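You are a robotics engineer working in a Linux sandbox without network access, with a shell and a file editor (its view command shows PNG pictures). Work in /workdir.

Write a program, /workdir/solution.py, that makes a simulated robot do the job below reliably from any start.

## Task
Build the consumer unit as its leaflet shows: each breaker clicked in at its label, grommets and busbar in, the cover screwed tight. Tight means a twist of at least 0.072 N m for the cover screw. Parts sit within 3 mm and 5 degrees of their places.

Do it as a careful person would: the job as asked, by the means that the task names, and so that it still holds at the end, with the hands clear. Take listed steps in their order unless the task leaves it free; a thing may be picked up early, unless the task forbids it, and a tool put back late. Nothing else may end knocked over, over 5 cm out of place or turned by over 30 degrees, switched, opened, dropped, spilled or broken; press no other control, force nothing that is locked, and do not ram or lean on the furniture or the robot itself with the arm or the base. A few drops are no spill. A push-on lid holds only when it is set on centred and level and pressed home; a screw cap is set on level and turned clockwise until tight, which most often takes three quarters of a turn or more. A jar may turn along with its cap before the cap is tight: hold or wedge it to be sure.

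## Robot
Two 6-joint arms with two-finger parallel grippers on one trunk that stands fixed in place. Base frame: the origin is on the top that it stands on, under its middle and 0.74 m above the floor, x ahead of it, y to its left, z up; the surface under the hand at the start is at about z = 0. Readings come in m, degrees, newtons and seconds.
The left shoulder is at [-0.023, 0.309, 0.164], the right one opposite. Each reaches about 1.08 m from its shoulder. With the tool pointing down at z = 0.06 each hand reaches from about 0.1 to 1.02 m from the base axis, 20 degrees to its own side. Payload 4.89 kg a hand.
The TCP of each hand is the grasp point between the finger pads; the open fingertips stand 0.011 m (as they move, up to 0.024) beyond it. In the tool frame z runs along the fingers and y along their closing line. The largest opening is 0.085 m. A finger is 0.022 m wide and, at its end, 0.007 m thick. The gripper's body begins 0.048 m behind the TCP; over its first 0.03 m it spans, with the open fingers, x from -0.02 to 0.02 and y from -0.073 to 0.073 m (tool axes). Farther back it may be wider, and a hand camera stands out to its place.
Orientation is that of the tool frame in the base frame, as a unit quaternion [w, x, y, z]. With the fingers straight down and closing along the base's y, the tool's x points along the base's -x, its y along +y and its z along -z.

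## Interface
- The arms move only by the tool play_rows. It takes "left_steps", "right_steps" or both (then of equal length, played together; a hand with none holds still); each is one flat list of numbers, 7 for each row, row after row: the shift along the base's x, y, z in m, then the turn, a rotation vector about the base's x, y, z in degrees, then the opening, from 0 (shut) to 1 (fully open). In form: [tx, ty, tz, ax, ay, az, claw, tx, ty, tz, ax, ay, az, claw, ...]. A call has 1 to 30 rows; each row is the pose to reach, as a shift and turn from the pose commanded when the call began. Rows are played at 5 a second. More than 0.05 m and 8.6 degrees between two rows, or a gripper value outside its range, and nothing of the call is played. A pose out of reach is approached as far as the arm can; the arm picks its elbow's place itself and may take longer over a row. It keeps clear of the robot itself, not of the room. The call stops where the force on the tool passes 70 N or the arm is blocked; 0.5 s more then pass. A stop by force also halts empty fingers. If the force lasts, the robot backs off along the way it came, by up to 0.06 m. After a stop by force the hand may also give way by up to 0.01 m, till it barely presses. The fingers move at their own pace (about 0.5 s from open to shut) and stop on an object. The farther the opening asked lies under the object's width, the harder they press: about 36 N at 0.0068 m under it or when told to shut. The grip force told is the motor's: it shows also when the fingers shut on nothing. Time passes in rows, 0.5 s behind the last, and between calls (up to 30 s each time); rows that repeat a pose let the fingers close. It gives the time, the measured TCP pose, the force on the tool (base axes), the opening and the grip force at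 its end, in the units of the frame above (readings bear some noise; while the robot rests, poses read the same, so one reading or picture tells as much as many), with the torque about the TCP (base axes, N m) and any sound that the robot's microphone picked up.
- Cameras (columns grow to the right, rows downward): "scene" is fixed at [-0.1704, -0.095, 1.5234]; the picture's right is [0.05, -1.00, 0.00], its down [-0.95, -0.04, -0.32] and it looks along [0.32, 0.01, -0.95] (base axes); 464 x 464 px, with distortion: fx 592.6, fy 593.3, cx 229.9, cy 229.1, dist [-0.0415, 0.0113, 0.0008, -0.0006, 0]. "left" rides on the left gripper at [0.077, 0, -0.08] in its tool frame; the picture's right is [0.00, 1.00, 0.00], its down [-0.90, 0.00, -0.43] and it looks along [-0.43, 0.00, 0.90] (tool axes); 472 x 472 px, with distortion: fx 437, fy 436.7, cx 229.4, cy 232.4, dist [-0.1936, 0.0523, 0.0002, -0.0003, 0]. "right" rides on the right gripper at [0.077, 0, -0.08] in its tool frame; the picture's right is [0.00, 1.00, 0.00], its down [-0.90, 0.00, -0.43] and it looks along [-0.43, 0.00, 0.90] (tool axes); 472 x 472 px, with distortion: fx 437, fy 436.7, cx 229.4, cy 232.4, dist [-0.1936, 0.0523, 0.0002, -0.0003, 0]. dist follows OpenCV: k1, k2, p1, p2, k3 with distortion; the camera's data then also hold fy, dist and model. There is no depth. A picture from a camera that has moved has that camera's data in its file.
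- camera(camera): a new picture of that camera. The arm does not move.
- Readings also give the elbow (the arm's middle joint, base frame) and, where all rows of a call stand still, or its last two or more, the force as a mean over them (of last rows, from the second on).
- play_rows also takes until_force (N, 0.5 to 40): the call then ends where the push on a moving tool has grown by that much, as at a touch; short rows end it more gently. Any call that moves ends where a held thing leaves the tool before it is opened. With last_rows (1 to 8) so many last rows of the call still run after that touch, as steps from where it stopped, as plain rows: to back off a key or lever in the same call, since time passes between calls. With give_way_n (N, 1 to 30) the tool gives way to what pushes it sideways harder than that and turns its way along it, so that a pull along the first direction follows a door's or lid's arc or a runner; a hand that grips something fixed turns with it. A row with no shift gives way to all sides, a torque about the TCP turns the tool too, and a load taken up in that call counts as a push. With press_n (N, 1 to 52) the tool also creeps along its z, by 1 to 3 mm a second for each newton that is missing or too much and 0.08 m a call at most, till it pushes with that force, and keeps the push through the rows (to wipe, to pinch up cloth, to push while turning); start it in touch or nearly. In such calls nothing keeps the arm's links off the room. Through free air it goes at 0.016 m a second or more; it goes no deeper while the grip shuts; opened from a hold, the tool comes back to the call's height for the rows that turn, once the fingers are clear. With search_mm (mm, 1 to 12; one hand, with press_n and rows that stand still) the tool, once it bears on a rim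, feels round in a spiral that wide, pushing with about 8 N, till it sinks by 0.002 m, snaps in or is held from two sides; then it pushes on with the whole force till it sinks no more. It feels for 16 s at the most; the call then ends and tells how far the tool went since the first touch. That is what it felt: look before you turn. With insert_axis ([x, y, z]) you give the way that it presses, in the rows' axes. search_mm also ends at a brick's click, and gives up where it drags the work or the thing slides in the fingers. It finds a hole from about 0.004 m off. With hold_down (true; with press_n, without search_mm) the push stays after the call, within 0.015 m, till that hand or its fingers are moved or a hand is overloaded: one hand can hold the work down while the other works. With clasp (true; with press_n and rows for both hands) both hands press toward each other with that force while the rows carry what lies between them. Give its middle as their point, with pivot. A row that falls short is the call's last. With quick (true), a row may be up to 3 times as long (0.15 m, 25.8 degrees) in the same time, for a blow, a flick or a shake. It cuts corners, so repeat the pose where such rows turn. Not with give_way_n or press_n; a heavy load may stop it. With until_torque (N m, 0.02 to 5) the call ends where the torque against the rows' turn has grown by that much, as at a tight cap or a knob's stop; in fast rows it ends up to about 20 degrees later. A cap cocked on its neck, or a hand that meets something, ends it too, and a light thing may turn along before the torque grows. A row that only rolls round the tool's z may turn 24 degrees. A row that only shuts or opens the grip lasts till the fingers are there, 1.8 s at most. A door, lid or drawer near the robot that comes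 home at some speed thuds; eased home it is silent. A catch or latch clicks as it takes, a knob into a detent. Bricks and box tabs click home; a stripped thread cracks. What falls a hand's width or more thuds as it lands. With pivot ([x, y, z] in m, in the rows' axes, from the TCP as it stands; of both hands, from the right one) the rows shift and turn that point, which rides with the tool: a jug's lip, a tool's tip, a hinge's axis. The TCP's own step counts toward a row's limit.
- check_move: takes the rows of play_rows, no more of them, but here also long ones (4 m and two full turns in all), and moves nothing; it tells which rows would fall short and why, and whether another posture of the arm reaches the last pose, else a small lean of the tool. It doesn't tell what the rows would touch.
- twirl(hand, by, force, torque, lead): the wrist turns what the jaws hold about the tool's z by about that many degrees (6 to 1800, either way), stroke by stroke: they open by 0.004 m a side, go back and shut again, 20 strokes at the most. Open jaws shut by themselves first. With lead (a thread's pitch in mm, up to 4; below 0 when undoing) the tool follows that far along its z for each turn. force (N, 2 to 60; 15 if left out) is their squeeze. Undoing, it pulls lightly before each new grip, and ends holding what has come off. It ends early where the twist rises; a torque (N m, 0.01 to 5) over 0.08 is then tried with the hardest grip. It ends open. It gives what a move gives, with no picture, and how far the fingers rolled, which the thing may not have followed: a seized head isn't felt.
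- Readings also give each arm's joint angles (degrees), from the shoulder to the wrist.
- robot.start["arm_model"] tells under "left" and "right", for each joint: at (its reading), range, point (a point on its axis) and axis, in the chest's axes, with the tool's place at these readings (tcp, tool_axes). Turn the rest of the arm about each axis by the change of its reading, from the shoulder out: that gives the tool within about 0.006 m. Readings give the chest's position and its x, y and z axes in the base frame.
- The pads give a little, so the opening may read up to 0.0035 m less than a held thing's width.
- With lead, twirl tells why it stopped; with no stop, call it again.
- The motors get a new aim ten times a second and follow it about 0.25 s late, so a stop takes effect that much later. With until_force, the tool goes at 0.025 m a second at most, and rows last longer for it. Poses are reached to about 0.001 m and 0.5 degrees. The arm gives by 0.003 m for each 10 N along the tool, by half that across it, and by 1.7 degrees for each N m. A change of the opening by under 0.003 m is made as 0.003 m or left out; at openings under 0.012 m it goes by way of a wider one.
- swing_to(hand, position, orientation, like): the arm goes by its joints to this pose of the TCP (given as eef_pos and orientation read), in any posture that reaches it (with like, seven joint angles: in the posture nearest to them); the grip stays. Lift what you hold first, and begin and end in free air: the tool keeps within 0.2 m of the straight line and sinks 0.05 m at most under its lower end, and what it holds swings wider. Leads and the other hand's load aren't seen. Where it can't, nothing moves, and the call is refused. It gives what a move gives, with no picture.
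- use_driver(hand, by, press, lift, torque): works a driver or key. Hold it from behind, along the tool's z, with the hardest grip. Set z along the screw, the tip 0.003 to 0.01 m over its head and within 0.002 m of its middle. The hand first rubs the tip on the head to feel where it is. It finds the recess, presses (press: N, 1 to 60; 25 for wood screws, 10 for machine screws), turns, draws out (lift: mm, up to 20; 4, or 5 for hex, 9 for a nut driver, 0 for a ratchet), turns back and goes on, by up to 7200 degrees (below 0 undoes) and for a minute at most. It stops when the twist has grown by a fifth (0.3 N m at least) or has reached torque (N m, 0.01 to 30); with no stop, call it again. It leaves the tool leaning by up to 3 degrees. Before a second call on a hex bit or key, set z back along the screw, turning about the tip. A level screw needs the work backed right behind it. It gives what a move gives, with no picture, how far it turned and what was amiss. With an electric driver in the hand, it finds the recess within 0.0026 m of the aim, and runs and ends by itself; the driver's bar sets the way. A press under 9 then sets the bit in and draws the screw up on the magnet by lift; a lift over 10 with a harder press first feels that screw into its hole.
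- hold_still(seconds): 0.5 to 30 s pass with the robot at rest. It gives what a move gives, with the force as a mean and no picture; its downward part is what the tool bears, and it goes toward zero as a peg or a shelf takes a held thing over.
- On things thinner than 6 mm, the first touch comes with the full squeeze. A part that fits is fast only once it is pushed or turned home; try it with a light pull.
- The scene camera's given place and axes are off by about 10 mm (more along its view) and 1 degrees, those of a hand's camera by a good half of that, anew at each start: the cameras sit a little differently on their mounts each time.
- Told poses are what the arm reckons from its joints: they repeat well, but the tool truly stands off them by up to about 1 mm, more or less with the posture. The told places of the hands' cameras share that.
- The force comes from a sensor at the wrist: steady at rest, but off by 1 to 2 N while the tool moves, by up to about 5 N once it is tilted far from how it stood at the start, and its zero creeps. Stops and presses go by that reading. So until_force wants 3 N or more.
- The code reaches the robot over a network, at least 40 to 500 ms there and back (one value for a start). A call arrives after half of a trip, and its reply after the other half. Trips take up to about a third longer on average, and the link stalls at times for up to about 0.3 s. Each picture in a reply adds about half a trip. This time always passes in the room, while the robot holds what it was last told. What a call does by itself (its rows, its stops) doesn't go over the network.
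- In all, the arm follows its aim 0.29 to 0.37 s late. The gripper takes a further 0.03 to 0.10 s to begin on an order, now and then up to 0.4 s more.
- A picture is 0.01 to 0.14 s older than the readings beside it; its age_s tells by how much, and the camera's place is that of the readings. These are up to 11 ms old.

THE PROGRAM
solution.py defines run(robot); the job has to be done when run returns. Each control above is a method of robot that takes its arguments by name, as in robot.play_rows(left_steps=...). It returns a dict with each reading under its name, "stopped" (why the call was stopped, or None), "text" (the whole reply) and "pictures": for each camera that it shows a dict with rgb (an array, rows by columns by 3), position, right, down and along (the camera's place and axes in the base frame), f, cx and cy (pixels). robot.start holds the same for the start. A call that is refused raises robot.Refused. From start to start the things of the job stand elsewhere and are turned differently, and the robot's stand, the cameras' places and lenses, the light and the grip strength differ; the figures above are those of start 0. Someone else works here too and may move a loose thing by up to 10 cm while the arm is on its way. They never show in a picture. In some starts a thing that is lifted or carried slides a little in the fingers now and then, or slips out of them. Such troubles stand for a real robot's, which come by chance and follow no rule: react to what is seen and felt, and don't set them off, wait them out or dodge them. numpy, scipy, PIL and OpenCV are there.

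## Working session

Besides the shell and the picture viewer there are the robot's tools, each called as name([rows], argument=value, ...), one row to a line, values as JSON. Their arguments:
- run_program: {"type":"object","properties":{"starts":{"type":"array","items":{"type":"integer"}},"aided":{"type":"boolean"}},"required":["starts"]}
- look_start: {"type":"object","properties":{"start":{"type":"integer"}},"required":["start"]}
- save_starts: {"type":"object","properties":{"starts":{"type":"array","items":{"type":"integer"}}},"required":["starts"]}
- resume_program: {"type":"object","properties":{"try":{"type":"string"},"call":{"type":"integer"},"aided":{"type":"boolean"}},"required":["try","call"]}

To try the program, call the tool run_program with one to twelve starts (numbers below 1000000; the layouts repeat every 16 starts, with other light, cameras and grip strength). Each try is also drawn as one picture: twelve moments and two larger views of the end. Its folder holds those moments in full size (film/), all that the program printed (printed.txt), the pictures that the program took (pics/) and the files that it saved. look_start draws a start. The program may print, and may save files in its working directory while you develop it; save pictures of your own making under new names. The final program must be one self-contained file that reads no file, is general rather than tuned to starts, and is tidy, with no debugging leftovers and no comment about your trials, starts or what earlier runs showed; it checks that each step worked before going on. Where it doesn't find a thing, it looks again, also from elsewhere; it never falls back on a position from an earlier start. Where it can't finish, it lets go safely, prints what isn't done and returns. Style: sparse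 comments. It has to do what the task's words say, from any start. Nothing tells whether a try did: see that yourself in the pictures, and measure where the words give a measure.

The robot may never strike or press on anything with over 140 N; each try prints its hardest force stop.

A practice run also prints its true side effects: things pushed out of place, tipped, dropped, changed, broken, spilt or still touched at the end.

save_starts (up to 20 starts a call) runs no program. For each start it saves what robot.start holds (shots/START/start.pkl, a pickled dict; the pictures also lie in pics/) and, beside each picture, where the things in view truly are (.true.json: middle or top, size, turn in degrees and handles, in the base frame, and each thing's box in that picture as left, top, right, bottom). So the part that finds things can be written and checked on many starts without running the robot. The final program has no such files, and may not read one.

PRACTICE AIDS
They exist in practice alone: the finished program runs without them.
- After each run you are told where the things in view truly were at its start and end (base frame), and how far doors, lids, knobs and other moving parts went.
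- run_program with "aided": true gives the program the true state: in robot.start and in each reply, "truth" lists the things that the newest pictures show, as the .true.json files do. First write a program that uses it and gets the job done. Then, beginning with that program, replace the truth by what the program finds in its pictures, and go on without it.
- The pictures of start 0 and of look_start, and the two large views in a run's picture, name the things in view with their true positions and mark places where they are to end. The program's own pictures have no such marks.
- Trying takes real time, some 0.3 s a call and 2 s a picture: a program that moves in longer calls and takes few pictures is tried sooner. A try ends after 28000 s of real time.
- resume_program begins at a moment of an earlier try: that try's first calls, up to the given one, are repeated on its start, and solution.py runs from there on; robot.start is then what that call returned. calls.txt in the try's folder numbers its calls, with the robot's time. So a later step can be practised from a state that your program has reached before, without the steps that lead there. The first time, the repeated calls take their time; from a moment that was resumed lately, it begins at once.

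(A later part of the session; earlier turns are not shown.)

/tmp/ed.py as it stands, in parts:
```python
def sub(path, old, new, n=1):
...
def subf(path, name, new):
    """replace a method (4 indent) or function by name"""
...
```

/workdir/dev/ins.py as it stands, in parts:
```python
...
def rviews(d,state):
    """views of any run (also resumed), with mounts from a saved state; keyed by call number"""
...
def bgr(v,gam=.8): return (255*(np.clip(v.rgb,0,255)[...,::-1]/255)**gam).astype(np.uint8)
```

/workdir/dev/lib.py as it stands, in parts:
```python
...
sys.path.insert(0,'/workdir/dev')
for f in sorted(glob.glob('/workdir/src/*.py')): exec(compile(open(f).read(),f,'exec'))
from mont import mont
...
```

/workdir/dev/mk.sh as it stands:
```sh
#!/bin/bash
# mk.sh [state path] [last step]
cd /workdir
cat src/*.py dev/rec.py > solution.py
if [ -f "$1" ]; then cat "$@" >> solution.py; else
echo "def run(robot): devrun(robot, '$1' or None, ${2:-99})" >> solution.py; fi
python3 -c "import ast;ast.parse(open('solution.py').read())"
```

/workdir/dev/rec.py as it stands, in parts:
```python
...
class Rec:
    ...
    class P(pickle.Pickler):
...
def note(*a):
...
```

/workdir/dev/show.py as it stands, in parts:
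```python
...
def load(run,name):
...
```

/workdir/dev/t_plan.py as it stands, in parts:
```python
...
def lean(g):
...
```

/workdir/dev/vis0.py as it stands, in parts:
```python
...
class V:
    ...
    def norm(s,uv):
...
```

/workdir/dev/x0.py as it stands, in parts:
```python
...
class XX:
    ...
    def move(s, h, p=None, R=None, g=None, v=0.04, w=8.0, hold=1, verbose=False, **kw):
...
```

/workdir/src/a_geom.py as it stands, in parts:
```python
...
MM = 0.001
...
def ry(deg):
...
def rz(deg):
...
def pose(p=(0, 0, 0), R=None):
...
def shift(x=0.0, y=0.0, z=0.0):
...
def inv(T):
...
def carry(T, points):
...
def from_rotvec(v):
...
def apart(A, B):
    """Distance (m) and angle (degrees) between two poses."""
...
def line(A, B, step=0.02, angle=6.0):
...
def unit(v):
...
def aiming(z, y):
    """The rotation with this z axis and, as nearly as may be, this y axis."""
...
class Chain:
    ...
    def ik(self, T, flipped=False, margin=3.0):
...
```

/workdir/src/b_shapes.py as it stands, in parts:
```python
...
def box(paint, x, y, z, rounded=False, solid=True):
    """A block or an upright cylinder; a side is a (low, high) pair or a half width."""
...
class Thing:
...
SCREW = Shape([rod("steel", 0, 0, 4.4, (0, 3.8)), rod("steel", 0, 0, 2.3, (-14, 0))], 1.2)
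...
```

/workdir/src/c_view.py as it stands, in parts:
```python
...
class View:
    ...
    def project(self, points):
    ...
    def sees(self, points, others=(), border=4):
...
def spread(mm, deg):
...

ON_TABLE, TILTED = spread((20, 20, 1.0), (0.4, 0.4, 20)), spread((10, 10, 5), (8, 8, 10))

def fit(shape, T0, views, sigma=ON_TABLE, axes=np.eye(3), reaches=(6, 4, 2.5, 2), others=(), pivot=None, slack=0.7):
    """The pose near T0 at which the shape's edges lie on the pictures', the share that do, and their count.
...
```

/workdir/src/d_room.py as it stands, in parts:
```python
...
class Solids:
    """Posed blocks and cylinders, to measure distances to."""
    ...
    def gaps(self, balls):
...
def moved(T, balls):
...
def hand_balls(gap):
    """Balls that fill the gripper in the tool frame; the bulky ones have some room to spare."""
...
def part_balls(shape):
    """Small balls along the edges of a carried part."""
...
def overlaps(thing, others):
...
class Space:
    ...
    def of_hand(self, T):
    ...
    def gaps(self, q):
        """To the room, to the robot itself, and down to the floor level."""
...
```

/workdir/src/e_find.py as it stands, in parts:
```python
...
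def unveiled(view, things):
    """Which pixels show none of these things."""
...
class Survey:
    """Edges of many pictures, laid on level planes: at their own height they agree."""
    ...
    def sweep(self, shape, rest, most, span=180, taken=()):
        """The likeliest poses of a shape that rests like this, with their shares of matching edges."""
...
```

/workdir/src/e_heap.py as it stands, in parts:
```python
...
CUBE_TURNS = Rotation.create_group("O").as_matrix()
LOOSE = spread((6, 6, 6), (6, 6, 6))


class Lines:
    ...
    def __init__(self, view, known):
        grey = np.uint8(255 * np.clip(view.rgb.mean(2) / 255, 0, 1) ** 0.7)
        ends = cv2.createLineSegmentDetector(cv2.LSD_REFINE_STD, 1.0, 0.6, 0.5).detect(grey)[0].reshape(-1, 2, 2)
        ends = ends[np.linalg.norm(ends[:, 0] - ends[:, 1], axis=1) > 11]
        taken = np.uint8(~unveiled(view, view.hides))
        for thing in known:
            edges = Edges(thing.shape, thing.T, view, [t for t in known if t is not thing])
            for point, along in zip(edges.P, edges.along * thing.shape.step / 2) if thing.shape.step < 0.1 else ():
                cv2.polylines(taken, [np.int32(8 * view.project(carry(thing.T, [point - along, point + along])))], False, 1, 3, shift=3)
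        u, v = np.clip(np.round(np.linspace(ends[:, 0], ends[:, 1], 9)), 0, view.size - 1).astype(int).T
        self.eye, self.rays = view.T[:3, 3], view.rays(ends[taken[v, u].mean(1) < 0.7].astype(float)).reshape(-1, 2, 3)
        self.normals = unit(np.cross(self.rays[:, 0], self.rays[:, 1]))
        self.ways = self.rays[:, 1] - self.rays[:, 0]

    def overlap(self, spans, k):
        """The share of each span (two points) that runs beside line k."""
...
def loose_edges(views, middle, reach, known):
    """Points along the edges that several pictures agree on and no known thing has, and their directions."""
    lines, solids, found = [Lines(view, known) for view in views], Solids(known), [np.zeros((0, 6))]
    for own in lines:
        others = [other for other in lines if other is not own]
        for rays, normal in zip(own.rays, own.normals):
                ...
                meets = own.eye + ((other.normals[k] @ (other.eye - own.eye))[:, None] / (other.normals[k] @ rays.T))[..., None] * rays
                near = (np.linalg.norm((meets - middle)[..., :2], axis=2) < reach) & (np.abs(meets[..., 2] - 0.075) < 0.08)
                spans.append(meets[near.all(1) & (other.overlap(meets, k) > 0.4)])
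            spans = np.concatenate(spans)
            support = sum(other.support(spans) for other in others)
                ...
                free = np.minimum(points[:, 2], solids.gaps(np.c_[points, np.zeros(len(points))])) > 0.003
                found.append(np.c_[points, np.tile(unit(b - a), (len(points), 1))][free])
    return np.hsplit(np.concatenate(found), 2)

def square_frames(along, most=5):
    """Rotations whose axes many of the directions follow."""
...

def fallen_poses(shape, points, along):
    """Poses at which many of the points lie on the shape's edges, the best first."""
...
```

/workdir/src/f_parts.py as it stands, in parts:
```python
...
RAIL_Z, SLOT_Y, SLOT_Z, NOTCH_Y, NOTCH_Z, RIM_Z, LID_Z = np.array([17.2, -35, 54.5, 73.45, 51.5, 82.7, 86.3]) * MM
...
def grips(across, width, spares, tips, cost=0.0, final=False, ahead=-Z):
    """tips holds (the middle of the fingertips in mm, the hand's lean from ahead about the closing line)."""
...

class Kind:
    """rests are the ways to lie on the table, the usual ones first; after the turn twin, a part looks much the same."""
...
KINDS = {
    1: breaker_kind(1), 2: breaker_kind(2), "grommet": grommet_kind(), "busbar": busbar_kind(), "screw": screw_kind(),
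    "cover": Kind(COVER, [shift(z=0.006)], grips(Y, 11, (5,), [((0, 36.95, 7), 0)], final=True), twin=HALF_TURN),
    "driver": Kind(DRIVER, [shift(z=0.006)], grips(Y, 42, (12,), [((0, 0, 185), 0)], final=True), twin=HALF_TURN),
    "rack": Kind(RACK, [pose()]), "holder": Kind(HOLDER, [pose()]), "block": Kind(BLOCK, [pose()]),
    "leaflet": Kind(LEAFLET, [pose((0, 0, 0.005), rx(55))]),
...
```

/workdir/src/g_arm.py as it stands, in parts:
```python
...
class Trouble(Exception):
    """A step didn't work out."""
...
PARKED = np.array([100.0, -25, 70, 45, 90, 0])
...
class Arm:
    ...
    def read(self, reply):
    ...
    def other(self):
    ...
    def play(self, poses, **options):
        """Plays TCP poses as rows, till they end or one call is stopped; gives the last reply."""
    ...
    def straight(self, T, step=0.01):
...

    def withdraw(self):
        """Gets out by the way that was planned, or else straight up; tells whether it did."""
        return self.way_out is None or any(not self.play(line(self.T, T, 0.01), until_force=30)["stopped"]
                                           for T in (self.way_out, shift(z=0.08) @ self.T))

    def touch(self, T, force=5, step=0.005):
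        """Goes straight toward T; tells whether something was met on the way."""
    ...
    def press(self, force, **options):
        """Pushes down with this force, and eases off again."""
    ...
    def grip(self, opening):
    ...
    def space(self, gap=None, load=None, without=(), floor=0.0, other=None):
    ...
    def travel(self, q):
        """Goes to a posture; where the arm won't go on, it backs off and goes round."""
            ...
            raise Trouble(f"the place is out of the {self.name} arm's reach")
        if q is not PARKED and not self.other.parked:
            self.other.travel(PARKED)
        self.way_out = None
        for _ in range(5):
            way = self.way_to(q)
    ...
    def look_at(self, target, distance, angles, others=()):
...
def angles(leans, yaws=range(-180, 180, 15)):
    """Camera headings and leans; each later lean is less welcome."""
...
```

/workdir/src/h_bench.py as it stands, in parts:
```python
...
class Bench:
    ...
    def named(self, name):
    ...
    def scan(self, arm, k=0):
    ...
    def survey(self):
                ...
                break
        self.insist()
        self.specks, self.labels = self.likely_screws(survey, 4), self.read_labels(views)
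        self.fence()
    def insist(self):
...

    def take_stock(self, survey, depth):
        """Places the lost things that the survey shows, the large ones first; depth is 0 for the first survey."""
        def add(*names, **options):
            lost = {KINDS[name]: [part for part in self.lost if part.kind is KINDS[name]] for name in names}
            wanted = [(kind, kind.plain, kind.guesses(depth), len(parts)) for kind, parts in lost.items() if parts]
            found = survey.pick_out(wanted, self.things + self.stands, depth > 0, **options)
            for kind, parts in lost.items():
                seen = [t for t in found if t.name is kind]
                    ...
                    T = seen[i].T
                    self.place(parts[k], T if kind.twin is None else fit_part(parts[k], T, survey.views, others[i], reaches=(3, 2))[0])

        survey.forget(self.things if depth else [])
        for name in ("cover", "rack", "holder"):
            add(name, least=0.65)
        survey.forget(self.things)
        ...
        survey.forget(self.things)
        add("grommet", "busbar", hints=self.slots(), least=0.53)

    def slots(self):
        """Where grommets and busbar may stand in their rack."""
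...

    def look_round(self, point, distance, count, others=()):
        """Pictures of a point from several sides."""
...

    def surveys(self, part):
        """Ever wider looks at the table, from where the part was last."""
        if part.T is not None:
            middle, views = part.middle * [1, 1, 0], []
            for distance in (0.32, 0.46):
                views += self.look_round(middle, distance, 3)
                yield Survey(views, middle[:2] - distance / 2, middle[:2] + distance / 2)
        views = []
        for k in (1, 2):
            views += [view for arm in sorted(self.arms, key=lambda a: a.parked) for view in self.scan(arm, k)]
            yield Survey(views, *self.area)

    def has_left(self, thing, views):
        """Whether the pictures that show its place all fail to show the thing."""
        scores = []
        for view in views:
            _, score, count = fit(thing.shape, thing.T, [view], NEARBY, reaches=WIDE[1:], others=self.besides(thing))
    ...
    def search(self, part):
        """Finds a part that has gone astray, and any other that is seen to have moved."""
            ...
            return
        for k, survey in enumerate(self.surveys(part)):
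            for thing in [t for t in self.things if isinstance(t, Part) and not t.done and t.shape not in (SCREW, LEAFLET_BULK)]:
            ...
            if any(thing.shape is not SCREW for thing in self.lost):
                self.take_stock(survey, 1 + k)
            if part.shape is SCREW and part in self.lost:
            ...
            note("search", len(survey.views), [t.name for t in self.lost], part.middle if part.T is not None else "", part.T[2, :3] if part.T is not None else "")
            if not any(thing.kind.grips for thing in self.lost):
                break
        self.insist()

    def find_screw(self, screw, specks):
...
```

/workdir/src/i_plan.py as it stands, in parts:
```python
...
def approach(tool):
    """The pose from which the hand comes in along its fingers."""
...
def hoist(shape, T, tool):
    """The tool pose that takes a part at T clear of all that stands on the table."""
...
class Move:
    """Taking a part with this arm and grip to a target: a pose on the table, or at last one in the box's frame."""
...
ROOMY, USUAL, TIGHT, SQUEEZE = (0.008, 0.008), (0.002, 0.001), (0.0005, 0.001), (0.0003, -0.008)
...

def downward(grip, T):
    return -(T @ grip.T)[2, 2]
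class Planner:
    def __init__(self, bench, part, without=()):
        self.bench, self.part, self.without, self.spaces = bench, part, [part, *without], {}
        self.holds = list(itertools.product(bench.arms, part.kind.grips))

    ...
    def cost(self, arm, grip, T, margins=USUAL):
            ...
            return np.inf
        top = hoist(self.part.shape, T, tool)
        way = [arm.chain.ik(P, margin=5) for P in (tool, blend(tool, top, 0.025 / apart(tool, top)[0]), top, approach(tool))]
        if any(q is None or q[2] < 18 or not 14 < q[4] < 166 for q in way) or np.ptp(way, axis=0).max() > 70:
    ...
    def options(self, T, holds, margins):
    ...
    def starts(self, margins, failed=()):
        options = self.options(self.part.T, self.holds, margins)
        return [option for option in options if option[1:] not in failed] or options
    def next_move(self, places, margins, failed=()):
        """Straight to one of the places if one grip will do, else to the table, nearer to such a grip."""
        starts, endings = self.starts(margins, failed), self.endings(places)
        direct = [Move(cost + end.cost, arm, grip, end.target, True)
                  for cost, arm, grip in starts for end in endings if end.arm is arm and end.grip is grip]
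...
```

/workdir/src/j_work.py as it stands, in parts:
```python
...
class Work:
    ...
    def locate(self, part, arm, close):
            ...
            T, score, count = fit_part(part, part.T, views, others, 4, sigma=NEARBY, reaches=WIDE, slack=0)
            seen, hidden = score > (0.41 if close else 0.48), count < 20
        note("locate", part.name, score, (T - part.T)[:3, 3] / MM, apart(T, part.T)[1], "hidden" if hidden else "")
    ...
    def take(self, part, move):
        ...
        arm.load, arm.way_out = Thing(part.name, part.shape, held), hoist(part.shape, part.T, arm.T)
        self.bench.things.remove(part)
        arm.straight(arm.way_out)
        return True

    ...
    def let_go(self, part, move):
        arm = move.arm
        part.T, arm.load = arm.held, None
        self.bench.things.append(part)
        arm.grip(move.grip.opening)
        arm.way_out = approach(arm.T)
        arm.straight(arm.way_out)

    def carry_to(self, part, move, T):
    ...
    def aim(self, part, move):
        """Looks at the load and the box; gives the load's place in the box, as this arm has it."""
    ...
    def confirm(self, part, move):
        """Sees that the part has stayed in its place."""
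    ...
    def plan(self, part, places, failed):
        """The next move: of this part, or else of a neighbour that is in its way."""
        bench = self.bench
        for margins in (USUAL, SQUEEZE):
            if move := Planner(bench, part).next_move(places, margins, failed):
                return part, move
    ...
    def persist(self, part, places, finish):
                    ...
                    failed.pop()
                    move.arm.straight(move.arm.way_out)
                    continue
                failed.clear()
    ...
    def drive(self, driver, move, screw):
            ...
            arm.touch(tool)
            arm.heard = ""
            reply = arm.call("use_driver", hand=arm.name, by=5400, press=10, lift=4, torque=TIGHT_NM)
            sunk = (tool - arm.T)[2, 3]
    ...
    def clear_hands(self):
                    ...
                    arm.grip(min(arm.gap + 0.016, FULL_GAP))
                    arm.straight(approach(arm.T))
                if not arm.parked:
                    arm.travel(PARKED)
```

View /workdir/v/a.png

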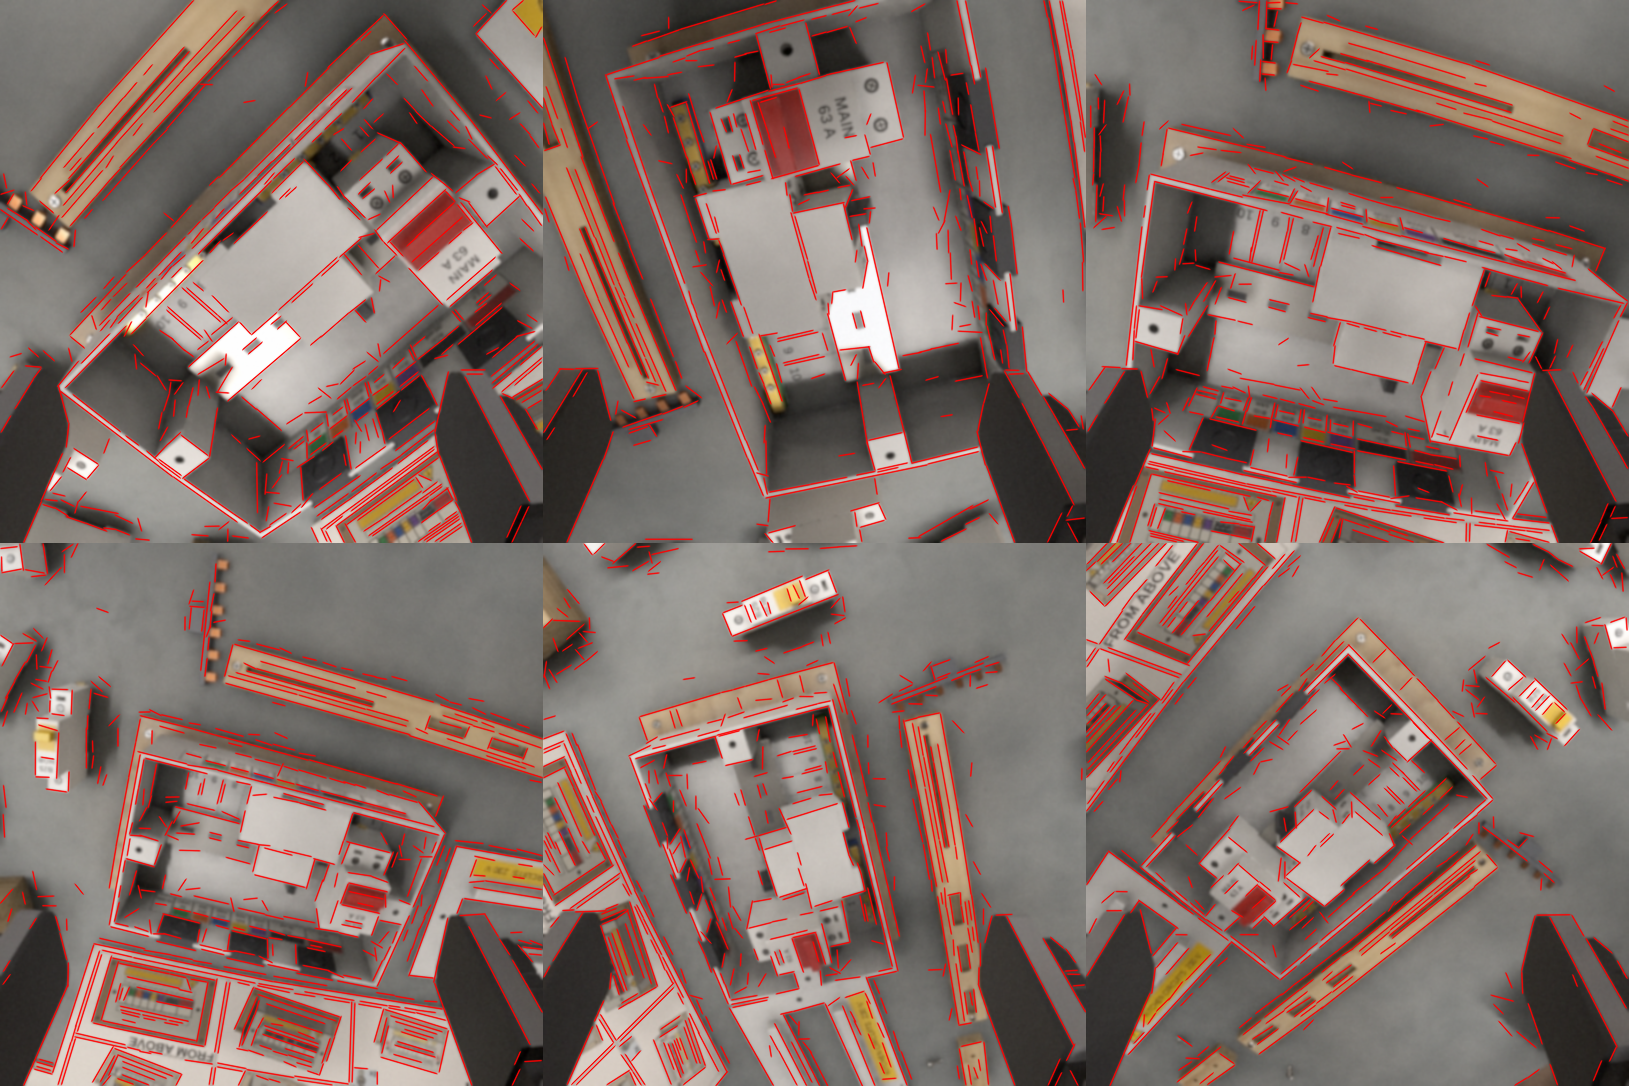

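```bash
cd /workdir && python3 - <<'E'
exec(open('/tmp/ed.py').read())
sub('src/e_heap.py','taken = np.uint8(~unveiled(view, view.hides))','taken = np.ascontiguousarray(~unveiled(view, view.hides), np.uint8)')
sub('src/e_heap.py','''                near = (np.linalg.norm((meets - middle)[..., :2], axis=2) < reach) & (np.abs(meets[..., 2] - 0.075) < 0.08)
                spans.append(meets[near.all(1) & (other.overlap(meets, k) > 0.4)])
''','''                spans.append(meets[(np.abs(meets[..., 2] - 0.09) < 0.095).all(1) & (other.overlap(meets, k) > 0.4)])
''')
sub('src/e_heap.py','''                found.append(np.c_''','''                free &= np.linalg.norm((points - middle)[:, :2], axis=1) < reach
                found.append(np.c_''')
E
cd dev; export OMP_NUM_THREADS=1 OPENBLAS_NUM_THREADS=1; python3 t_f1.py 029_start39 03 146 157 main_switch 2>&1 | tail -22; python3 t_f1.py 029_start41 04 165 176 earth_leakage_breaker 2>&1 | tail -22
```

```text
6 3689 3.5016493797302246
6.8376288414001465 240
[([0.355, 0.054, 0.059], -90.0, 0)]
97.4 [0.354 0.055 0.059] [-0.005  0.003  1.   ] 0.76 1582 [0.356 0.054 0.058] [-0.003  0.004  1.   ] -0.00024443602757025576
92.8 [0.355 0.056 0.059] [ 0.005 -0.003  1.   ] 0.61 1541 [0.356 0.054 0.058] [ 0.004 -0.006  1.   ] -0.0003291174259020431
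78.2 [0.355 0.055 0.07 ] [-0.005 -0.003 -1.   ] 0.38 1087 [0.356 0.054 0.068] [ 0.068 -0.003 -0.998] 0.004692738770547432
72.8 [0.354 0.052 0.07 ] [ 0.005  0.003 -1.   ] 0.34 1064 [0.355 0.052 0.069] [-0.008  0.036 -0.999] 0.004981298568512073
70.0 [0.374 0.054 0.125] [-0.003 -0.005  1.   ] 0.25 1614 [0.374 0.056 0.125] [-0.024 -0.04   0.999] 0.003328932513401092
69.3 [0.337 0.055 0.059] [ 0.005 -0.003  1.   ] 0.38 1539 [0.338 0.055 0.058] [-0.002 -0.006  1.   ] -0.0034269407301393386
68.3 [0.336 0.055 0.059] [-0.005  0.003  1.   ] 0.34 1413 [0.337 0.055 0.056] [0.012 0.049 0.999] -0.0032484704887673745
68.2 [0.334 0.055 0.094] [-0.005 -0.003 -1.   ] 0.35 1081 [0.334 0.055 0.097] [ 0.015 -0.014 -1.   ] 0.002129940531402842
67.7 [0.374 0.053 0.125] [0.003 0.005 1.   ] 0.25 1685 [0.375 0.054 0.126] [-0.02   0.054  0.998] 0.004599857014155776
65.8 [0.336 0.052 0.094] [ 0.005  0.003 -1.   ] 0.34 1077 [0.337 0.054 0.092] [ 0.021  0.016 -1.   ] 0.002045952308551015
64.5 [0.351 0.053 0.069] [-0.     0.869  0.494] 0.33 1397 [0.353 0.054 0.062] [-0.009  0.877  0.481] -0.004841428378128586
64.2 [0.319 0.052 0.106] [0.    0.494 0.869] 0.30 1570 [0.318 0.052 0.105] [-0.     0.476  0.88 ] -5.165477414068032e-07
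63.2 [0.352 0.055 0.048] [-0.005 -1.     0.003] 0.37 896 [0.353 0.054 0.048] [ 0.022 -0.998  0.056] -0.005626561884144602
63.0 [0.351 0.052 0.068] [ 0.    -0.869  0.494] 0.36 1458 [0.353 0.053 0.062] [-0.003 -0.886  0.463] -0.004715468216251757
62.1 [0.357 0.053 0.06 ] [-0.    -0.869 -0.494] 0.43 1150 [0.358 0.054 0.053] [-0.004 -0.833 -0.553] -0.00206587865818592
60.5 [ 0.315 -0.051  0.058] [-0.003 -0.005  1.   ] 0.30 1393 [ 0.315 -0.05   0.064] [ 0.018 -0.011  1.   ] 0.005714362893036606
10.303539514541626
6 2858 2.9968276023864746
5.7146947383880615 240
[([0.335, 0.045, 0.04], -180.0, 79)]
101.0 [0.333 0.046 0.039] [0.989 0.008 0.146] 0.70 1071 [0.334 0.045 0.04 ] [ 0.983 -0.006  0.185] 0.00026614834263277275
95.0 [0.333 0.045 0.04 ] [-0.989 -0.008  0.146] 0.63 1057 [0.334 0.045 0.04 ] [-0.983  0.005  0.184] 0.0003515580794556739
83.4 [0.327 0.046 0.075] [0.989 0.008 0.146] 0.30 1267 [0.326 0.044 0.078] [0.984 0.034 0.177] 0.002202733593564353
80.3 [0.327 0.045 0.075] [-0.989 -0.008  0.146] 0.30 1303 [0.326 0.044 0.078] [-0.986 -0.025  0.167] 0.0027519167817550774
74.7 [0.333 0.049 0.036] [ 0.008 -0.989  0.146] 0.30 706 [0.333 0.047 0.037] [ 0.089 -0.987  0.134] -0.005357797528287789
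73.1 [0.333 0.04  0.036] [ 0.008 -0.989  0.146] 0.31 704 [0.333 0.04  0.036] [-0.001 -0.994  0.106] -0.005249124023213788
71.7 [0.325 0.049 0.015] [ 0.008 -0.146 -0.989] 0.31 614 [0.326 0.046 0.018] [ 0.04  -0.151 -0.988] -0.005617766735920223
66.7 [0.333 0.048 0.037] [-0.008  0.989  0.146] 0.30 744 [0.334 0.045 0.039] [-0.139  0.98   0.144] -0.004565437467737001
66.2 [0.326 0.047 0.015] [-0.008  0.146 -0.989] 0.28 592 [0.327 0.046 0.016] [-0.033  0.185 -0.982] -0.005641978700417378
64.0 [0.369 0.049 0.041] [-0.008 -0.989 -0.146] 0.27 813 [0.37  0.05  0.038] [-0.    -0.99  -0.141] -0.004616293782726175
63.7 [0.362 0.051 0.084] [ 0.008  0.989 -0.146] 0.24 1201 [0.363 0.05  0.083] [ 0.024  0.99  -0.142] 0.015082094459374647
63.5 [0.327 0.048 0.078] [-0.008  0.989  0.146] 0.24 1052 [0.326 0.048 0.079] [-0.006  0.988  0.151] 0.007026721922523911
63.0 [0.323 0.026 0.038] [ 0.989 -0.146  0.008] 0.32 1074 [0.323 0.027 0.039] [ 0.988 -0.154 -0.006] -0.001128637943919035
61.1 [0.323 0.026 0.038] [-0.989  0.146  0.008] 0.32 1041 [0.323 0.027 0.038] [-0.986  0.168 -0.005] -0.0011117782879974045
59.4 [0.326 0.04  0.015] [ 0.008 -0.146 -0.989] 0.35 588 [0.323 0.04  0.019] [-0.002 -0.061 -0.998] -0.005120070242861555
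58.9 [0.322 0.061 0.037] [ 0.989  0.146 -0.008] 0.37 870 [0.322 0.061 0.039] [0.986 0.17  0.002] -0.004008575859091465
8.919260740280151
```

View /workdir/v/a.png

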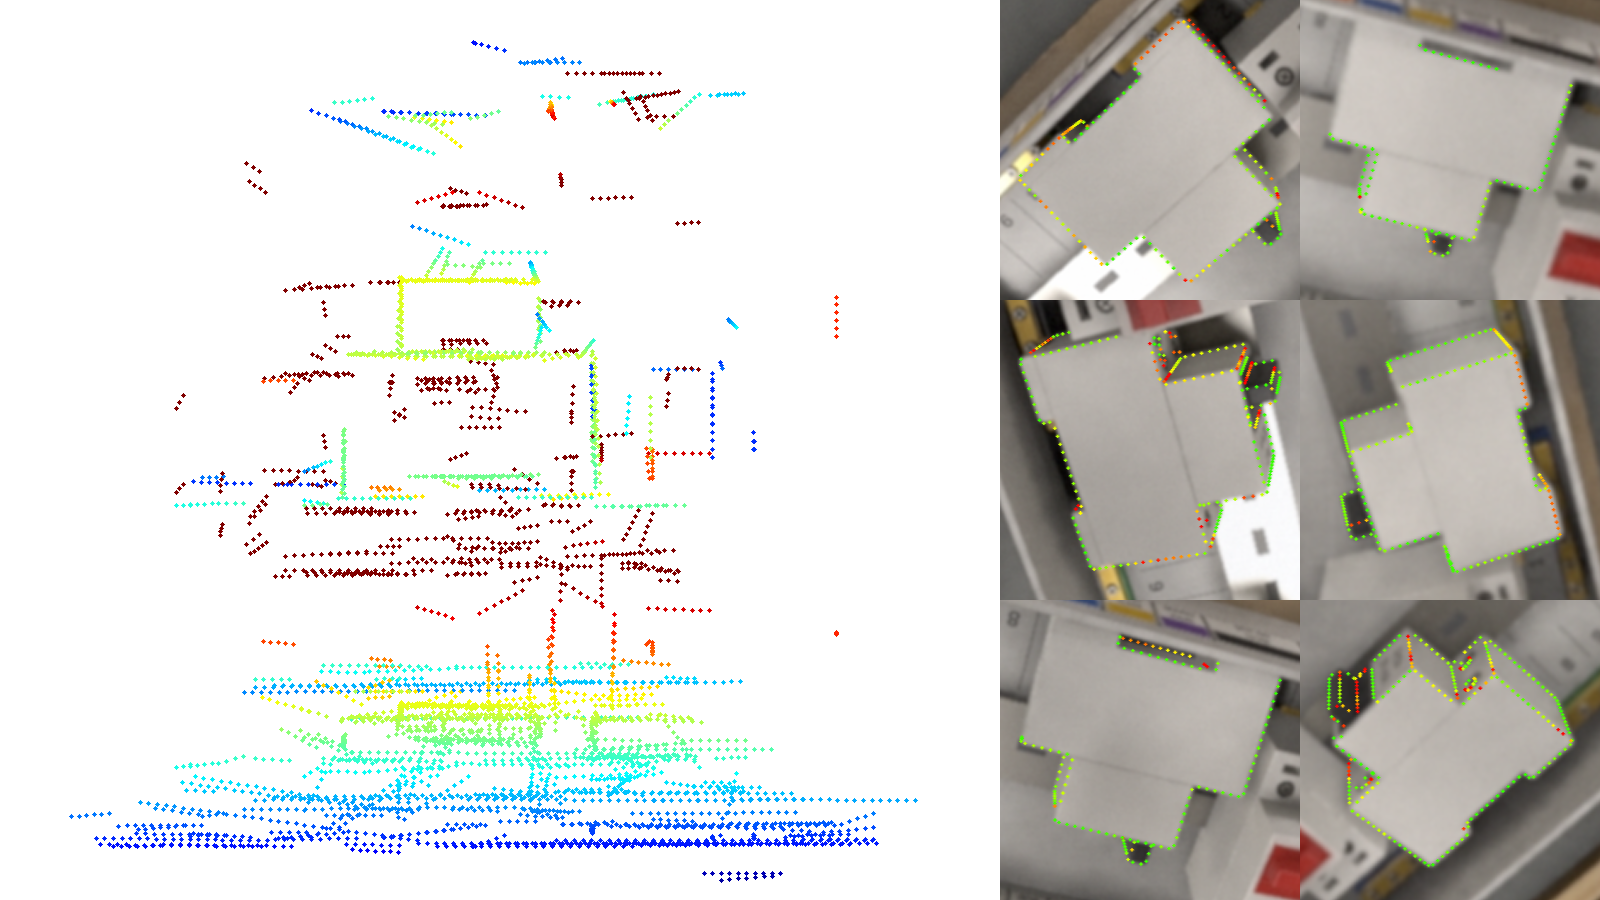

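```bash
cd /workdir && cp -r src /tmp/src_028 && python3 - <<'E'
exec(open('/tmp/ed.py').read())
# ---- finder
subf('src/e_heap.py','fallen_poses','''
def is_borne(shape, T, known):
    """Whether a part at T rests on the table or on something known, and isn't inside it."""
    balls = moved(T, part_balls(shape))
    return abs(min(balls[:, 2].min(), Solids(known).gaps(balls).min())) < 0.007


def fallen_poses(shape, points, along, known, most=12):
    """Poses at which many of the points lie on the shape's edges, the best first."""
    found = []
    for frame, cube in itertools.product(square_frames(along), CUBE_TURNS):
        R = frame @ cube
        votes = np.concatenate([((points @ R)[np.abs(along @ R[:, k]) > 0.985, None]
                                 - shape.points[np.abs(shape.tangents[:, k]) > 0.999]).reshape(-1, 3) for k in range(3)])
        cells = np.round((votes - votes.min(0)) / 0.003).astype(int)
        size = cells.max(0) + 1
        tally = np.bincount(np.ravel_multi_index(cells.T, size), minlength=size.prod()).reshape(size)
        tally = ndimage.gaussian_filter(tally.astype(np.float32), 0.6, mode="constant", truncate=2)
        for _ in range(3):
            peak = np.array(np.unravel_index(tally.argmax(), size))
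            found.append((tally.max(), pose(R @ (votes.min(0) + 0.003 * peak), R)))
            tally[tuple(slice(max(k - 2, 0), k + 3) for k in peak)] = 0
    poses = []
    for _, T in sorted(found, key=lambda f: -f[0]):
        points = carry(T, np.r_[shape.corners.mean(0)[None], shape.centre[None]])
        if len(poses) < most and is_borne(shape, T, known) and not any(alike(shape, T, other) for other in poses):
            poses.append(T)
    return poses


def alike(shape, A, B):
    """Whether the shape fills the same room in both poses."""
    return np.linalg.norm(carry(A, shape.corners)[:, None] - carry(B, shape.corners), axis=2).min(1).max() < 0.004
''')
sub('src/e_heap.py','''        points = carry(T, np.r_[shape.corners.mean(0)[None], shape.centre[None]])
''','')
sub('src/e_heap.py','LOOSE = spread((6, 6, 6), (6, 6, 6))\n','')
sub('src/c_view.py','ON_TABLE, TILTED = spread((20, 20, 1.0), (0.4, 0.4, 20)), spread((10, 10, 5), (8, 8, 10))','ON_TABLE, TILTED = spread((20, 20, 1.0), (0.4, 0.4, 20)), spread((8, 8, 5), (8, 8, 8))')
subf('src/e_find.py','pick_out','''
    def pick_out(self, wanted, known, tilted, hints):
        """The things that show best, with their scores; wanted holds (name, shape, rests, how many), hints (name, pose)."""
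        found, best = [], []
        for name, shape, rests, count in wanted:
            guesses = [T for rest in rests for _, T in self.sweep(shape, rest, count + 2, taken=known)]
            for T in guesses:
                T, score, seen = fit(shape, T, self.views, reaches=(5, 3, 2, 2), others=known)
                found.append((score * (seen > 25), count, Thing(name, shape, T)))
                hints = hints + [(name, T)] * bool(tilted and score > 0.3)
            for T in (T for hinted, T in hints if hinted is name):
                T, score, seen = fit(shape, T, self.views, TILTED if tilted else ON_TABLE, reaches=(8, 6, 4, 3, 2, 2), others=known)
                found.append(((score - 0.05 * tilted) * (seen > 25) * is_borne(shape, T, known), count, Thing(name, shape, T)))
        for score, count, thing in sorted(found, key=lambda f: -f[0]):
            if sum(t.name is thing.name for _, t in best) < count and not overlaps(thing, [t for _, t in best]):
                best.append((score, thing))
        return best
''')
sub('src/h_bench.py','''        def add(*names, **options):
            lost = {KINDS[name]: [part for part in self.lost if part.kind is KINDS[name]] for name in names}
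            wanted = [(kind, kind.plain, kind.guesses(depth), len(parts)) for kind, parts in lost.items() if parts]
            found = survey.pick_out(wanted, self.things + self.stands, depth > 0, **options)
''','''        def add(*names, least=0.55):
            lost = {KINDS[name]: [part for part in self.lost if part.kind is KINDS[name]] for name in names}
            wanted = [(kind, kind.plain, kind.rests[:None if depth else kind.usual], len(parts)) for kind, parts in lost.items() if parts]
            best = survey.pick_out(wanted, self.things + self.stands, depth > 0, self.slots() + list(hints))
            found = [thing for score, thing in best if score > least - 0.03 * depth]
            note("   best", *((names, round(s, 2), t.middle.round(3).tolist()) for s, t in best)) if depth and best else 0
''')
sub('src/h_bench.py','''others[i], reaches=(3, 2))[0])

''','''others[i], reaches=(3, 2))[0])
                for part, (_, thing) in zip((p for p in parts if p in self.lost), (f for f in best if f[1].name is kind and f[1] not in seen)):
                    part.T = thing.T

''')
sub('src/h_bench.py','''    def take_stock(self, survey, depth):
        """Places the lost things that the survey shows, the large ones first; depth is 0 for the first survey."""''','''    def take_stock(self, survey, depth, hints=()):
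        """Places the lost things that the survey shows, the large ones first; the others get their likeliest poses.

        depth is 0 for the first survey; later ones allow for more."""''')
sub('src/h_bench.py','add("grommet", "busbar", hints=self.slots(), least=0.53)','add("grommet", "busbar", least=0.53)')
subf('src/h_bench.py','look_round','''
    def look_round(self, point, distance, count, others=(), views=()):
        """So many pictures of a point from different sides, beginning with the views at hand."""
        def fresh(yaw, lean, _):
            return all(unit(point - v.T[:3, 3]) @ rz(yaw) @ ry(lean) @ -Z < 0.95 for v in views)

        views = list(views)
        arms = sorted(self.arms, key=lambda a: abs(np.linalg.norm(point - a.chain.base) - 0.45) + 0.15 * a.parked)
        for farther, arm in itertools.product((0, 0.1), arms):
            while len(views) < count and (
                    view := arm.look_at(point, distance + farther, [a for a in angles((20, 35, 5, 50)) if fresh(*a)], others)):
                views.append(view)
        return views
''')
subf('src/h_bench.py','surveys','''
    def surveys(self, part):
        """Ever wider looks at the table, from where the part was last; with hints at how the lost parts may lie."""
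        if part.T is not None:
            last, middle, views = part.T, part.middle * [1, 1, 0] + 0.03 * Z, []
            for distance, count, reach in ((0.3, 3, 0.16), (0.42, 6, 0.23), (0.3, 9, 0.23))[:2 if part.shape is SCREW else 3]:
                views, hints = self.look_round(middle, distance, count, views=views), [(part.kind, last)]
                if len(views) > 4 and part.shape is not SCREW:
                    edges = loose_edges(views, middle, reach, self.things)
                    hints += [(kind, T) for kind in {p.kind for p in self.lost} for T in fallen_poses(kind.plain, *edges, self.things)]
                yield Survey(views, middle[:2] - reach, middle[:2] + reach), hints
        views = []
        for k in (1, 2):
            views += [view for arm in sorted(self.arms, key=lambda a: a.parked) for view in self.scan(arm, k)]
            yield Survey(views, *self.area), []
''')
sub('src/h_bench.py','for k, survey in enumerate(self.surveys(part)):','for k, (survey, hints) in enumerate(self.surveys(part)):')
sub('src/h_bench.py','self.take_stock(survey, 1 + k)','self.take_stock(survey, max(1, k), hints)')
sub('src/h_bench.py','''        self.insist()
        self.specks, self.labels''','''        for part in [part for part in self.lost if part.kind.grips]:
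            self.search(part)
        self.specks, self.labels''')
subf('src/h_bench.py','insist','')
sub('src/h_bench.py','''            if not any(thing.kind.grips for thing in self.lost):
                break
        self.insist()
''','''            if not any(thing.kind.grips for thing in self.lost):
                return
        raise Trouble("can't find the " + " and the ".join(thing.name for thing in self.lost))
''')
subf('src/f_parts.py','guesses','')
# ---- makeshift grips
sub('src/f_parts.py','''class Kind:''','''@functools.cache
def makeshift_grips(shape):
    """Many ways to get the pads on two opposite faces, for a part that lies awkwardly."""
    pad = np.array([(x, 0, -z) for x in (-9, -3, 3, 9) for z in (2, 5, 9, 14)]) * MM
    solids, flat, found = Solids([Thing("part", shape, pose())]), shape.solid & ~shape.round, []
    for across, angle in itertools.product((X, Y, Z), range(0, 360, 15)):
        R = aiming(from_rotvec(math.radians(angle) * across) @ np.roll(across, 1), across)
        spans = shape.corners @ R
        for x, z in itertools.product(np.arange(spans[:, 0].min(), spans[:, 0].max(), 0.007),
                                      np.arange(spans[:, 2].min() + 0.007, spans[:, 2].max(), 0.006)):
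            inside = ((np.abs(((pad + [x, 0, z]) @ R.T)[:, None] - shape.mid) < shape.half) | (across > 0)).all(2) & flat
            low, high = np.where(inside, shape.lo @ across, 1).min(1), np.where(inside, shape.hi @ across, -1).max(1)
            touching, width = ((low < low.min() + MM) & (high > high.max() - MM)).sum(), round((high.max() - low.min()) / MM, 1)
            if touching >= 4 and 0 < width < 50:
                tip = R @ [x, (low.min() + high.max()) / 2, z]
                cost = 2 + 6 / touching + np.linalg.norm(tip - shape.centre) / 0.04
                found += [grip for grip in grips(across, width, (6, 3), [(tip / MM, 0)], cost, ahead=R[:, 2])
                          if solids.gaps(moved(grip.T, hand_balls(grip.width + 0.004))).min() > 0.0015]
    return found


class Kind:''')
sub('src/i_plan.py','''    def __init__(self, bench, part, without=()):
        self.bench, self.part, self.without, self.spaces = bench, part, [part, *without], {}
''','''    def __init__(self, bench, part, without=(), makeshift=False):
        self.bench, self.part, self.without, self.spaces = bench, part, [part, *without], {}
        self.more = list(itertools.product(bench.arms, makeshift_grips(part.kind.plain) if makeshift else ()))
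''')
sub('src/i_plan.py','options = self.options(self.part.T, self.holds, margins)','options = self.options(self.part.T, self.holds + self.more, margins)')
sub('src/i_plan.py','''        top = hoist(self.part.shape, T, tool)
''','''        if self.space(arm, grip.opening).of_hand(tool) < margins[0]:
            return np.inf
        top = hoist(self.part.shape, T, tool)
''')
sub('src/i_plan.py','''        direct = [Move(''','''        endings = [end for end in endings if is_at(self.part.T, self.bench.box.T @ end.target)] or endings
        direct = [Move(''')
sub('src/i_plan.py','''def downward(''','''def is_at(T, goal):
    far, angle = apart(T, goal)
    return far < 0.0025 and angle < 3


def downward(''')
sub('src/j_work.py','''        for margins in (USUAL, SQUEEZE):
            if move := Planner(bench, part).next_move(places, margins, failed):''','''        for makeshift, margins in itertools.product((False, True), (USUAL, SQUEEZE)):
            if move := Planner(bench, part, (), makeshift).next_move(places, margins, failed):''')
# ---- in place
sub('src/j_work.py','''        self.bench.things.remove(part)
        arm.straight(arm.way_out)
        return True''','''        self.bench.things.remove(part)
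        return True''')
sub('src/j_work.py','''        arm = move.arm
        arm.travel(arm.chain.ik(hoist(''','''        arm = move.arm
        if apart(arm.T, arm.way_out)[0] > 0.008:
            arm.straight(arm.way_out)
        arm.travel(arm.chain.ik(hoist(''')
subf('src/j_work.py','seat','''
    def push_home(self, arm, tool, fitting, more=0):
        """Presses the load in; tells whether the hand got to its pose tool and the load holds there."""
        arm.heard = ""
        arm.press(fitting.force + more)
        note("press", (arm.T - tool)[:3, 3] / MM, arm.force, arm.heard)
        if (arm.T - tool)[2, 3] > 0.0025:
            return False
        return not fitting.clicks or "snap" in arm.heard or arm.touch(shift(z=0.003) @ arm.T, 3, 0.0005)

    def seat(self, part, move, fitting):
        arm = move.arm
        if is_at(arm.held, arm.box @ move.target) and self.push_home(arm, arm.box @ move.target @ inv(arm.load.T), fitting):
            self.let_go(part, move)
            part.T, part.done = self.bench.box.T @ move.target, True
            return
        self.carry_to(part, move, arm.box @ shift(fitting.way[0, 0]) @ move.target)
        for attempt in range(4):
            box, arm.heard = self.aim(part, move), ""
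            tool = box @ move.target @ inv(arm.load.T)

            def at(point):
                return pose(box[:3, :3] @ point) @ tool

            def height():
                return (arm.T - tool)[2, 3]

            if not any(arm.touch(at(point)) for point in fitting.way):
                arm.touch(at(-0.004 * Z), 5, 0.002)
            note("touch", (arm.T - tool)[:3, 3] / MM, arm.force)
            if fitting.caught < height() < fitting.way[-1, 2]:
                arm.press(9, search_mm=2 + attempt)
                note("search", (arm.T - tool)[:3, 3] / MM, arm.force)
                if 0.003 < height() < fitting.caught:
                    arm.touch(shift(z=-0.004 - height()) @ arm.T, 8, 0.002)
                    note("on", (arm.T - tool)[:3, 3] / MM, arm.force)
            if height() < fitting.caught and self.push_home(arm, tool, fitting, 2 * attempt):
                self.let_go(part, move)
                return self.confirm(part, move)
            arm.straight(arm.way_out)
        raise Trouble(f"the {part.name} won't go in")
''')
sub('src/j_work.py','''        arm.heard = ""
        arm.press(fitting.force + more)''','''        arm.press(fitting.force + more)''')
sub('src/j_work.py','''        arm = move.arm
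        if is_at(arm.held''','''        arm = move.arm
        arm.heard = ""
        if is_at(arm.held''')
subf('src/j_work.py','is_fast','')
sub('src/j_work.py','''            seen, hidden = score > (0.41 if close else 0.48), count < 20''','''            seen, hidden = score > (0.35 if is_at(T, part.T) else 0.41 if close else 0.48), count < 20''')
E
python3 - <<'E'
import re,glob
for f in glob.glob('/workdir/src/*.py'):
    s=open(f).read(); t=re.sub(r'\n\n\n+(    (def|@))',r'\n\n\1',s); t=re.sub(r'\n{4,}','\n\n\n',t)
    if t!=s: open(f,'w').write(t); print(f)
E
grep -n "def outlook" -A8 src/g_arm.py | head -12; sed -n '/^class Kind/,/^def breaker_kind/p' src/f_parts.py; dev/mk.sh
```

```text
/workdir/src/j_work.py
/workdir/src/f_parts.py
/workdir/src/h_bench.py
166:    def outlook(self, target, distance, angles, others=()):
167-        """The handiest posture for a view of target, of these (heading, lean, cost); None if there is none."""
168-        options, space = [], self.space(floor=self.bench.floor)
169-        for yaw, lean, cost in angles:
170-            R = rz(yaw) @ ry(CAMERA_LEAN - lean) @ DOWN
171-            T = pose(target - distance * R @ self.lens[:3, 2] - R @ self.lens[:3, 3], R)
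172-            T[2, 3] = max(T[2, 3], self.bench.floor + 0.026)
173-            q = self.chain.ik(T, margin=8)
174-            if q is not None:
class Kind:
    """rests are the ways to lie on the table, the usual ones first; after the turn twin, a part looks much the same."""

    def __init__(self, plain, rests, holds=(), usual=1, twin=None):
        self.plain, self.rests, self.grips, self.usual, self.twin = plain, rests, holds, usual, twin


def breaker_kind(ways):
```

```bash
cd /workdir && python3 - <<'E'
exec(open('/tmp/ed.py').read())
sub('src/h_bench.py','@ rz(yaw) @ ry(lean) @ -Z','@ rz(yaw) @ ry(-lean) @ -Z')
sub('src/j_work.py','''        if apart(arm.T, arm.way_out)[0] > 0.008:
            arm.straight(arm.way_out)
''','')
sub('src/g_arm.py','''        if q is not PARKED and not self.other.parked:
            self.other.travel(PARKED)
        self.way_out = None
''','''        if self.way_out is not None and apart(self.T, self.way_out)[0] > 0.008:
            self.straight(self.way_out)
        self.way_out = None
        if q is not PARKED and not self.other.parked:
            self.other.travel(PARKED)
''')
subf('src/g_arm.py','withdraw','''
    def withdraw(self):
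        """Gets out by the way that was planned, or else straight up; tells whether it did."""
        ways, self.way_out = (self.way_out, shift(z=0.08) @ self.T), None
        return ways[0] is None or any(not self.play(line(self.T, T, 0.01), until_force=30)["stopped"] for T in ways)
''')
sub('src/j_work.py','''                    move.arm.straight(move.arm.way_out)
''','')
sub('src/j_work.py','''                    arm.straight(approach(arm.T))
''','''                    arm.way_out = approach(arm.T)
''')
E
dev/mk.sh; cd dev; cat > t_f2.py <<'E'
from ins import *
from t_plan import lean
np.set_printoptions(suppress=True,precision=3,linewidth=170)
for k in (1,2,'grommet','busbar','cover','driver'):
    t=time.time(); print(k,len(makeshift_grips(KINDS[k].plain)),sorted({round(g.width*1000,1) for g in makeshift_grips(KINDS[k].plain)}),'%.1f'%(time.time()-t))
for d,state,c0,c1,name in (('029_start39','03',146,157,'main switch'),('029_start41','04',165,176,'earth leakage breaker')):
    b,V=rviews(d,f'{d}/state_{state}*'); views=[v for c,v in V.items() if c0<=c<=c1]
    part=b.named(name)[0]; b.things.remove(part); b.lost=[part]; t=time.time()
    m=b.box.middle; E=loose_edges(views,m,.23,b.things)
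    b.take_stock(Survey(views,m[:2]-.23,m[:2]+.23),1,[(part.kind,T) for T in fallen_poses(part.kind.plain,*E,b.things)])
    print(b.lost,part.middle,part.T[2,:3],time.time()-t)
    for mk in (False,True):
        for mg in (USUAL,SQUEEZE):
            t=time.time(); P=Planner(b,part,(),mk); S=P.starts(mg); print(mk,mg,len(S),[(round(c,1),a.name[0],lean(g),round(downward(g,part.T),2)) for c,a,g in S[:5]],'%.1f'%(time.time()-t))
    t=time.time(); th,m=Work(b).plan(part,[shift(b.labels[name],0,RAIL_Z)],[]); print(th.name,m.final,lean(m.grip),time.time()-t)
E
export OMP_NUM_THREADS=1 OPENBLAS_NUM_THREADS=1; python3 t_f2.py
```

```text
1 8036 [np.float64(17.5), np.float64(44.2), np.float64(45.5)] 1.7
2 8972 [np.float64(35.5), np.float64(44.2), np.float64(45.5)] 1.9
grommet 2096 [np.float64(9.0), np.float64(30.2), np.float64(34.0)] 0.4
busbar 2286 [np.float64(2.0), np.float64(8.0), np.float64(8.8), np.float64(21.4)] 0.7
cover 5996 [np.float64(2.6), np.float64(17.8)] 8.1
driver 10596 [np.float64(7.7), np.float64(7.8), np.float64(39.6), np.float64(42.2)] 3.3
[] [0.356 0.054 0.058] [-0.003  0.004  1.   ] 13.217099666595459
False (0.002, 0.001) 40 [(np.float64(0.1), 'l', '45', np.float64(0.71)), (np.float64(0.1), 'l', '45', np.float64(0.71)), (np.float64(0.1), 'l', '25', np.float64(0.91)), (np.float64(0.1), 'l', '25', np.float64(0.91)), (np.float64(0.1), 'l', '', np.float64(1.0))] 0.4
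False (0.0003, -0.008) 52 [(np.float64(0.1), 'l', '45', np.float64(0.71)), (np.float64(0.1), 'l', '45', np.float64(0.71)), (np.float64(0.1), 'l', '25', np.float64(0.91)), (np.float64(0.1), 'l', '25', np.float64(0.91)), (np.float64(0.1), 'l', '', np.float64(1.0))] 0.6
True (0.002, 0.001) 1642 [(np.float64(0.1), 'l', '45', np.float64(0.71)), (np.float64(0.1), 'l', '45', np.float64(0.71)), (np.float64(0.1), 'l', '25', np.float64(0.91)), (np.float64(0.1), 'l', '25', np.float64(0.91)), (np.float64(0.1), 'l', '', np.float64(1.0))] 20.3
True (0.0003, -0.008) 1984 [(np.float64(0.1), 'l', '45', np.float64(0.71)), (np.float64(0.1), 'l', '45', np.float64(0.71)), (np.float64(0.1), 'l', '25', np.float64(0.91)), (np.float64(0.1), 'l', '25', np.float64(0.91)), (np.float64(0.1), 'l', '', np.float64(1.0))] 23.2
main switch True  0.5100133419036865
[] [0.334 0.045 0.04 ] [ 0.983 -0.006  0.183] 11.825170040130615
False (0.002, 0.001) 0 [] 0.0
False (0.0003, -0.008) 0 [] 0.0
True (0.002, 0.001) 6 [(np.float64(5.2), 'l', '135', np.float64(0.57)), (np.float64(5.2), 'l', '135', np.float64(0.57)), (np.float64(5.6), 'l', '75', np.float64(1.0)), (np.float64(5.6), 'l', '75', np.float64(1.0)), (np.float64(5.6), 'r', '75', np.float64(1.0))] 1.4
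True (0.0003, -0.008) 42 [(np.float64(4.4), 'l', '45', np.float64(0.82)), (np.float64(4.4), 'l', '45', np.float64(0.82)), (np.float64(4.5), 'r', '45', np.float64(0.82)), (np.float64(4.5), 'r', '45', np.float64(0.82)), (np.float64(4.8), 'l', '45', np.float64(0.82))] 1.8
earth leakage breaker False 75 2.256108283996582
```

```bash
cd /workdir && sed -i 's/if touching >= 4 and 0 < width < 50:/if touching >= 4 and 8 <= width < 50:/' src/f_parts.py && cd dev && export OMP_NUM_THREADS=1 OPENBLAS_NUM_THREADS=1; python3 - <<'E'
from ins import *
np.set_printoptions(suppress=True,precision=1,linewidth=170)
d='029_start39'; b,V=rviews(d,f'{d}/state_00*')
vs=[v for c,v in V.items() if c<60 and v.arm.name=='right' and v.sees(carry(b.box.T,[[0,-.064,.032]]),[b.box]).all()]
print(len(vs))
T=b.arms[1].box; ims=[]
for v in vs[:4]:
    for z in (0.028,):
        g=np.stack(np.meshgrid(np.arange(-120,120,.2),np.arange(-40,-85,-.2),[z*1000]),-1)[:,:,0]*MM
        im=cv2.remap(bgr(v),v.project(carry(T,g)).astype(np.float32),None,cv2.INTER_CUBIC)
        for x in range(0,1200,100): im[:8,x]=(0,0,255)
        for y in range(0,225,50): im[y,:12]=(0,0,255)
        ims.append(im); print(carry(inv(T),v.T[:3,3])/MM)
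cv2.imwrite('/workdir/v/a.png',np.vstack(ims))
E
```

```text
4
[-150.6    2.2  381. ]
[ 10.5 -28.9 402.9]
[153.7  -1.8 380.1]
[129.5  52.  414.8]
```

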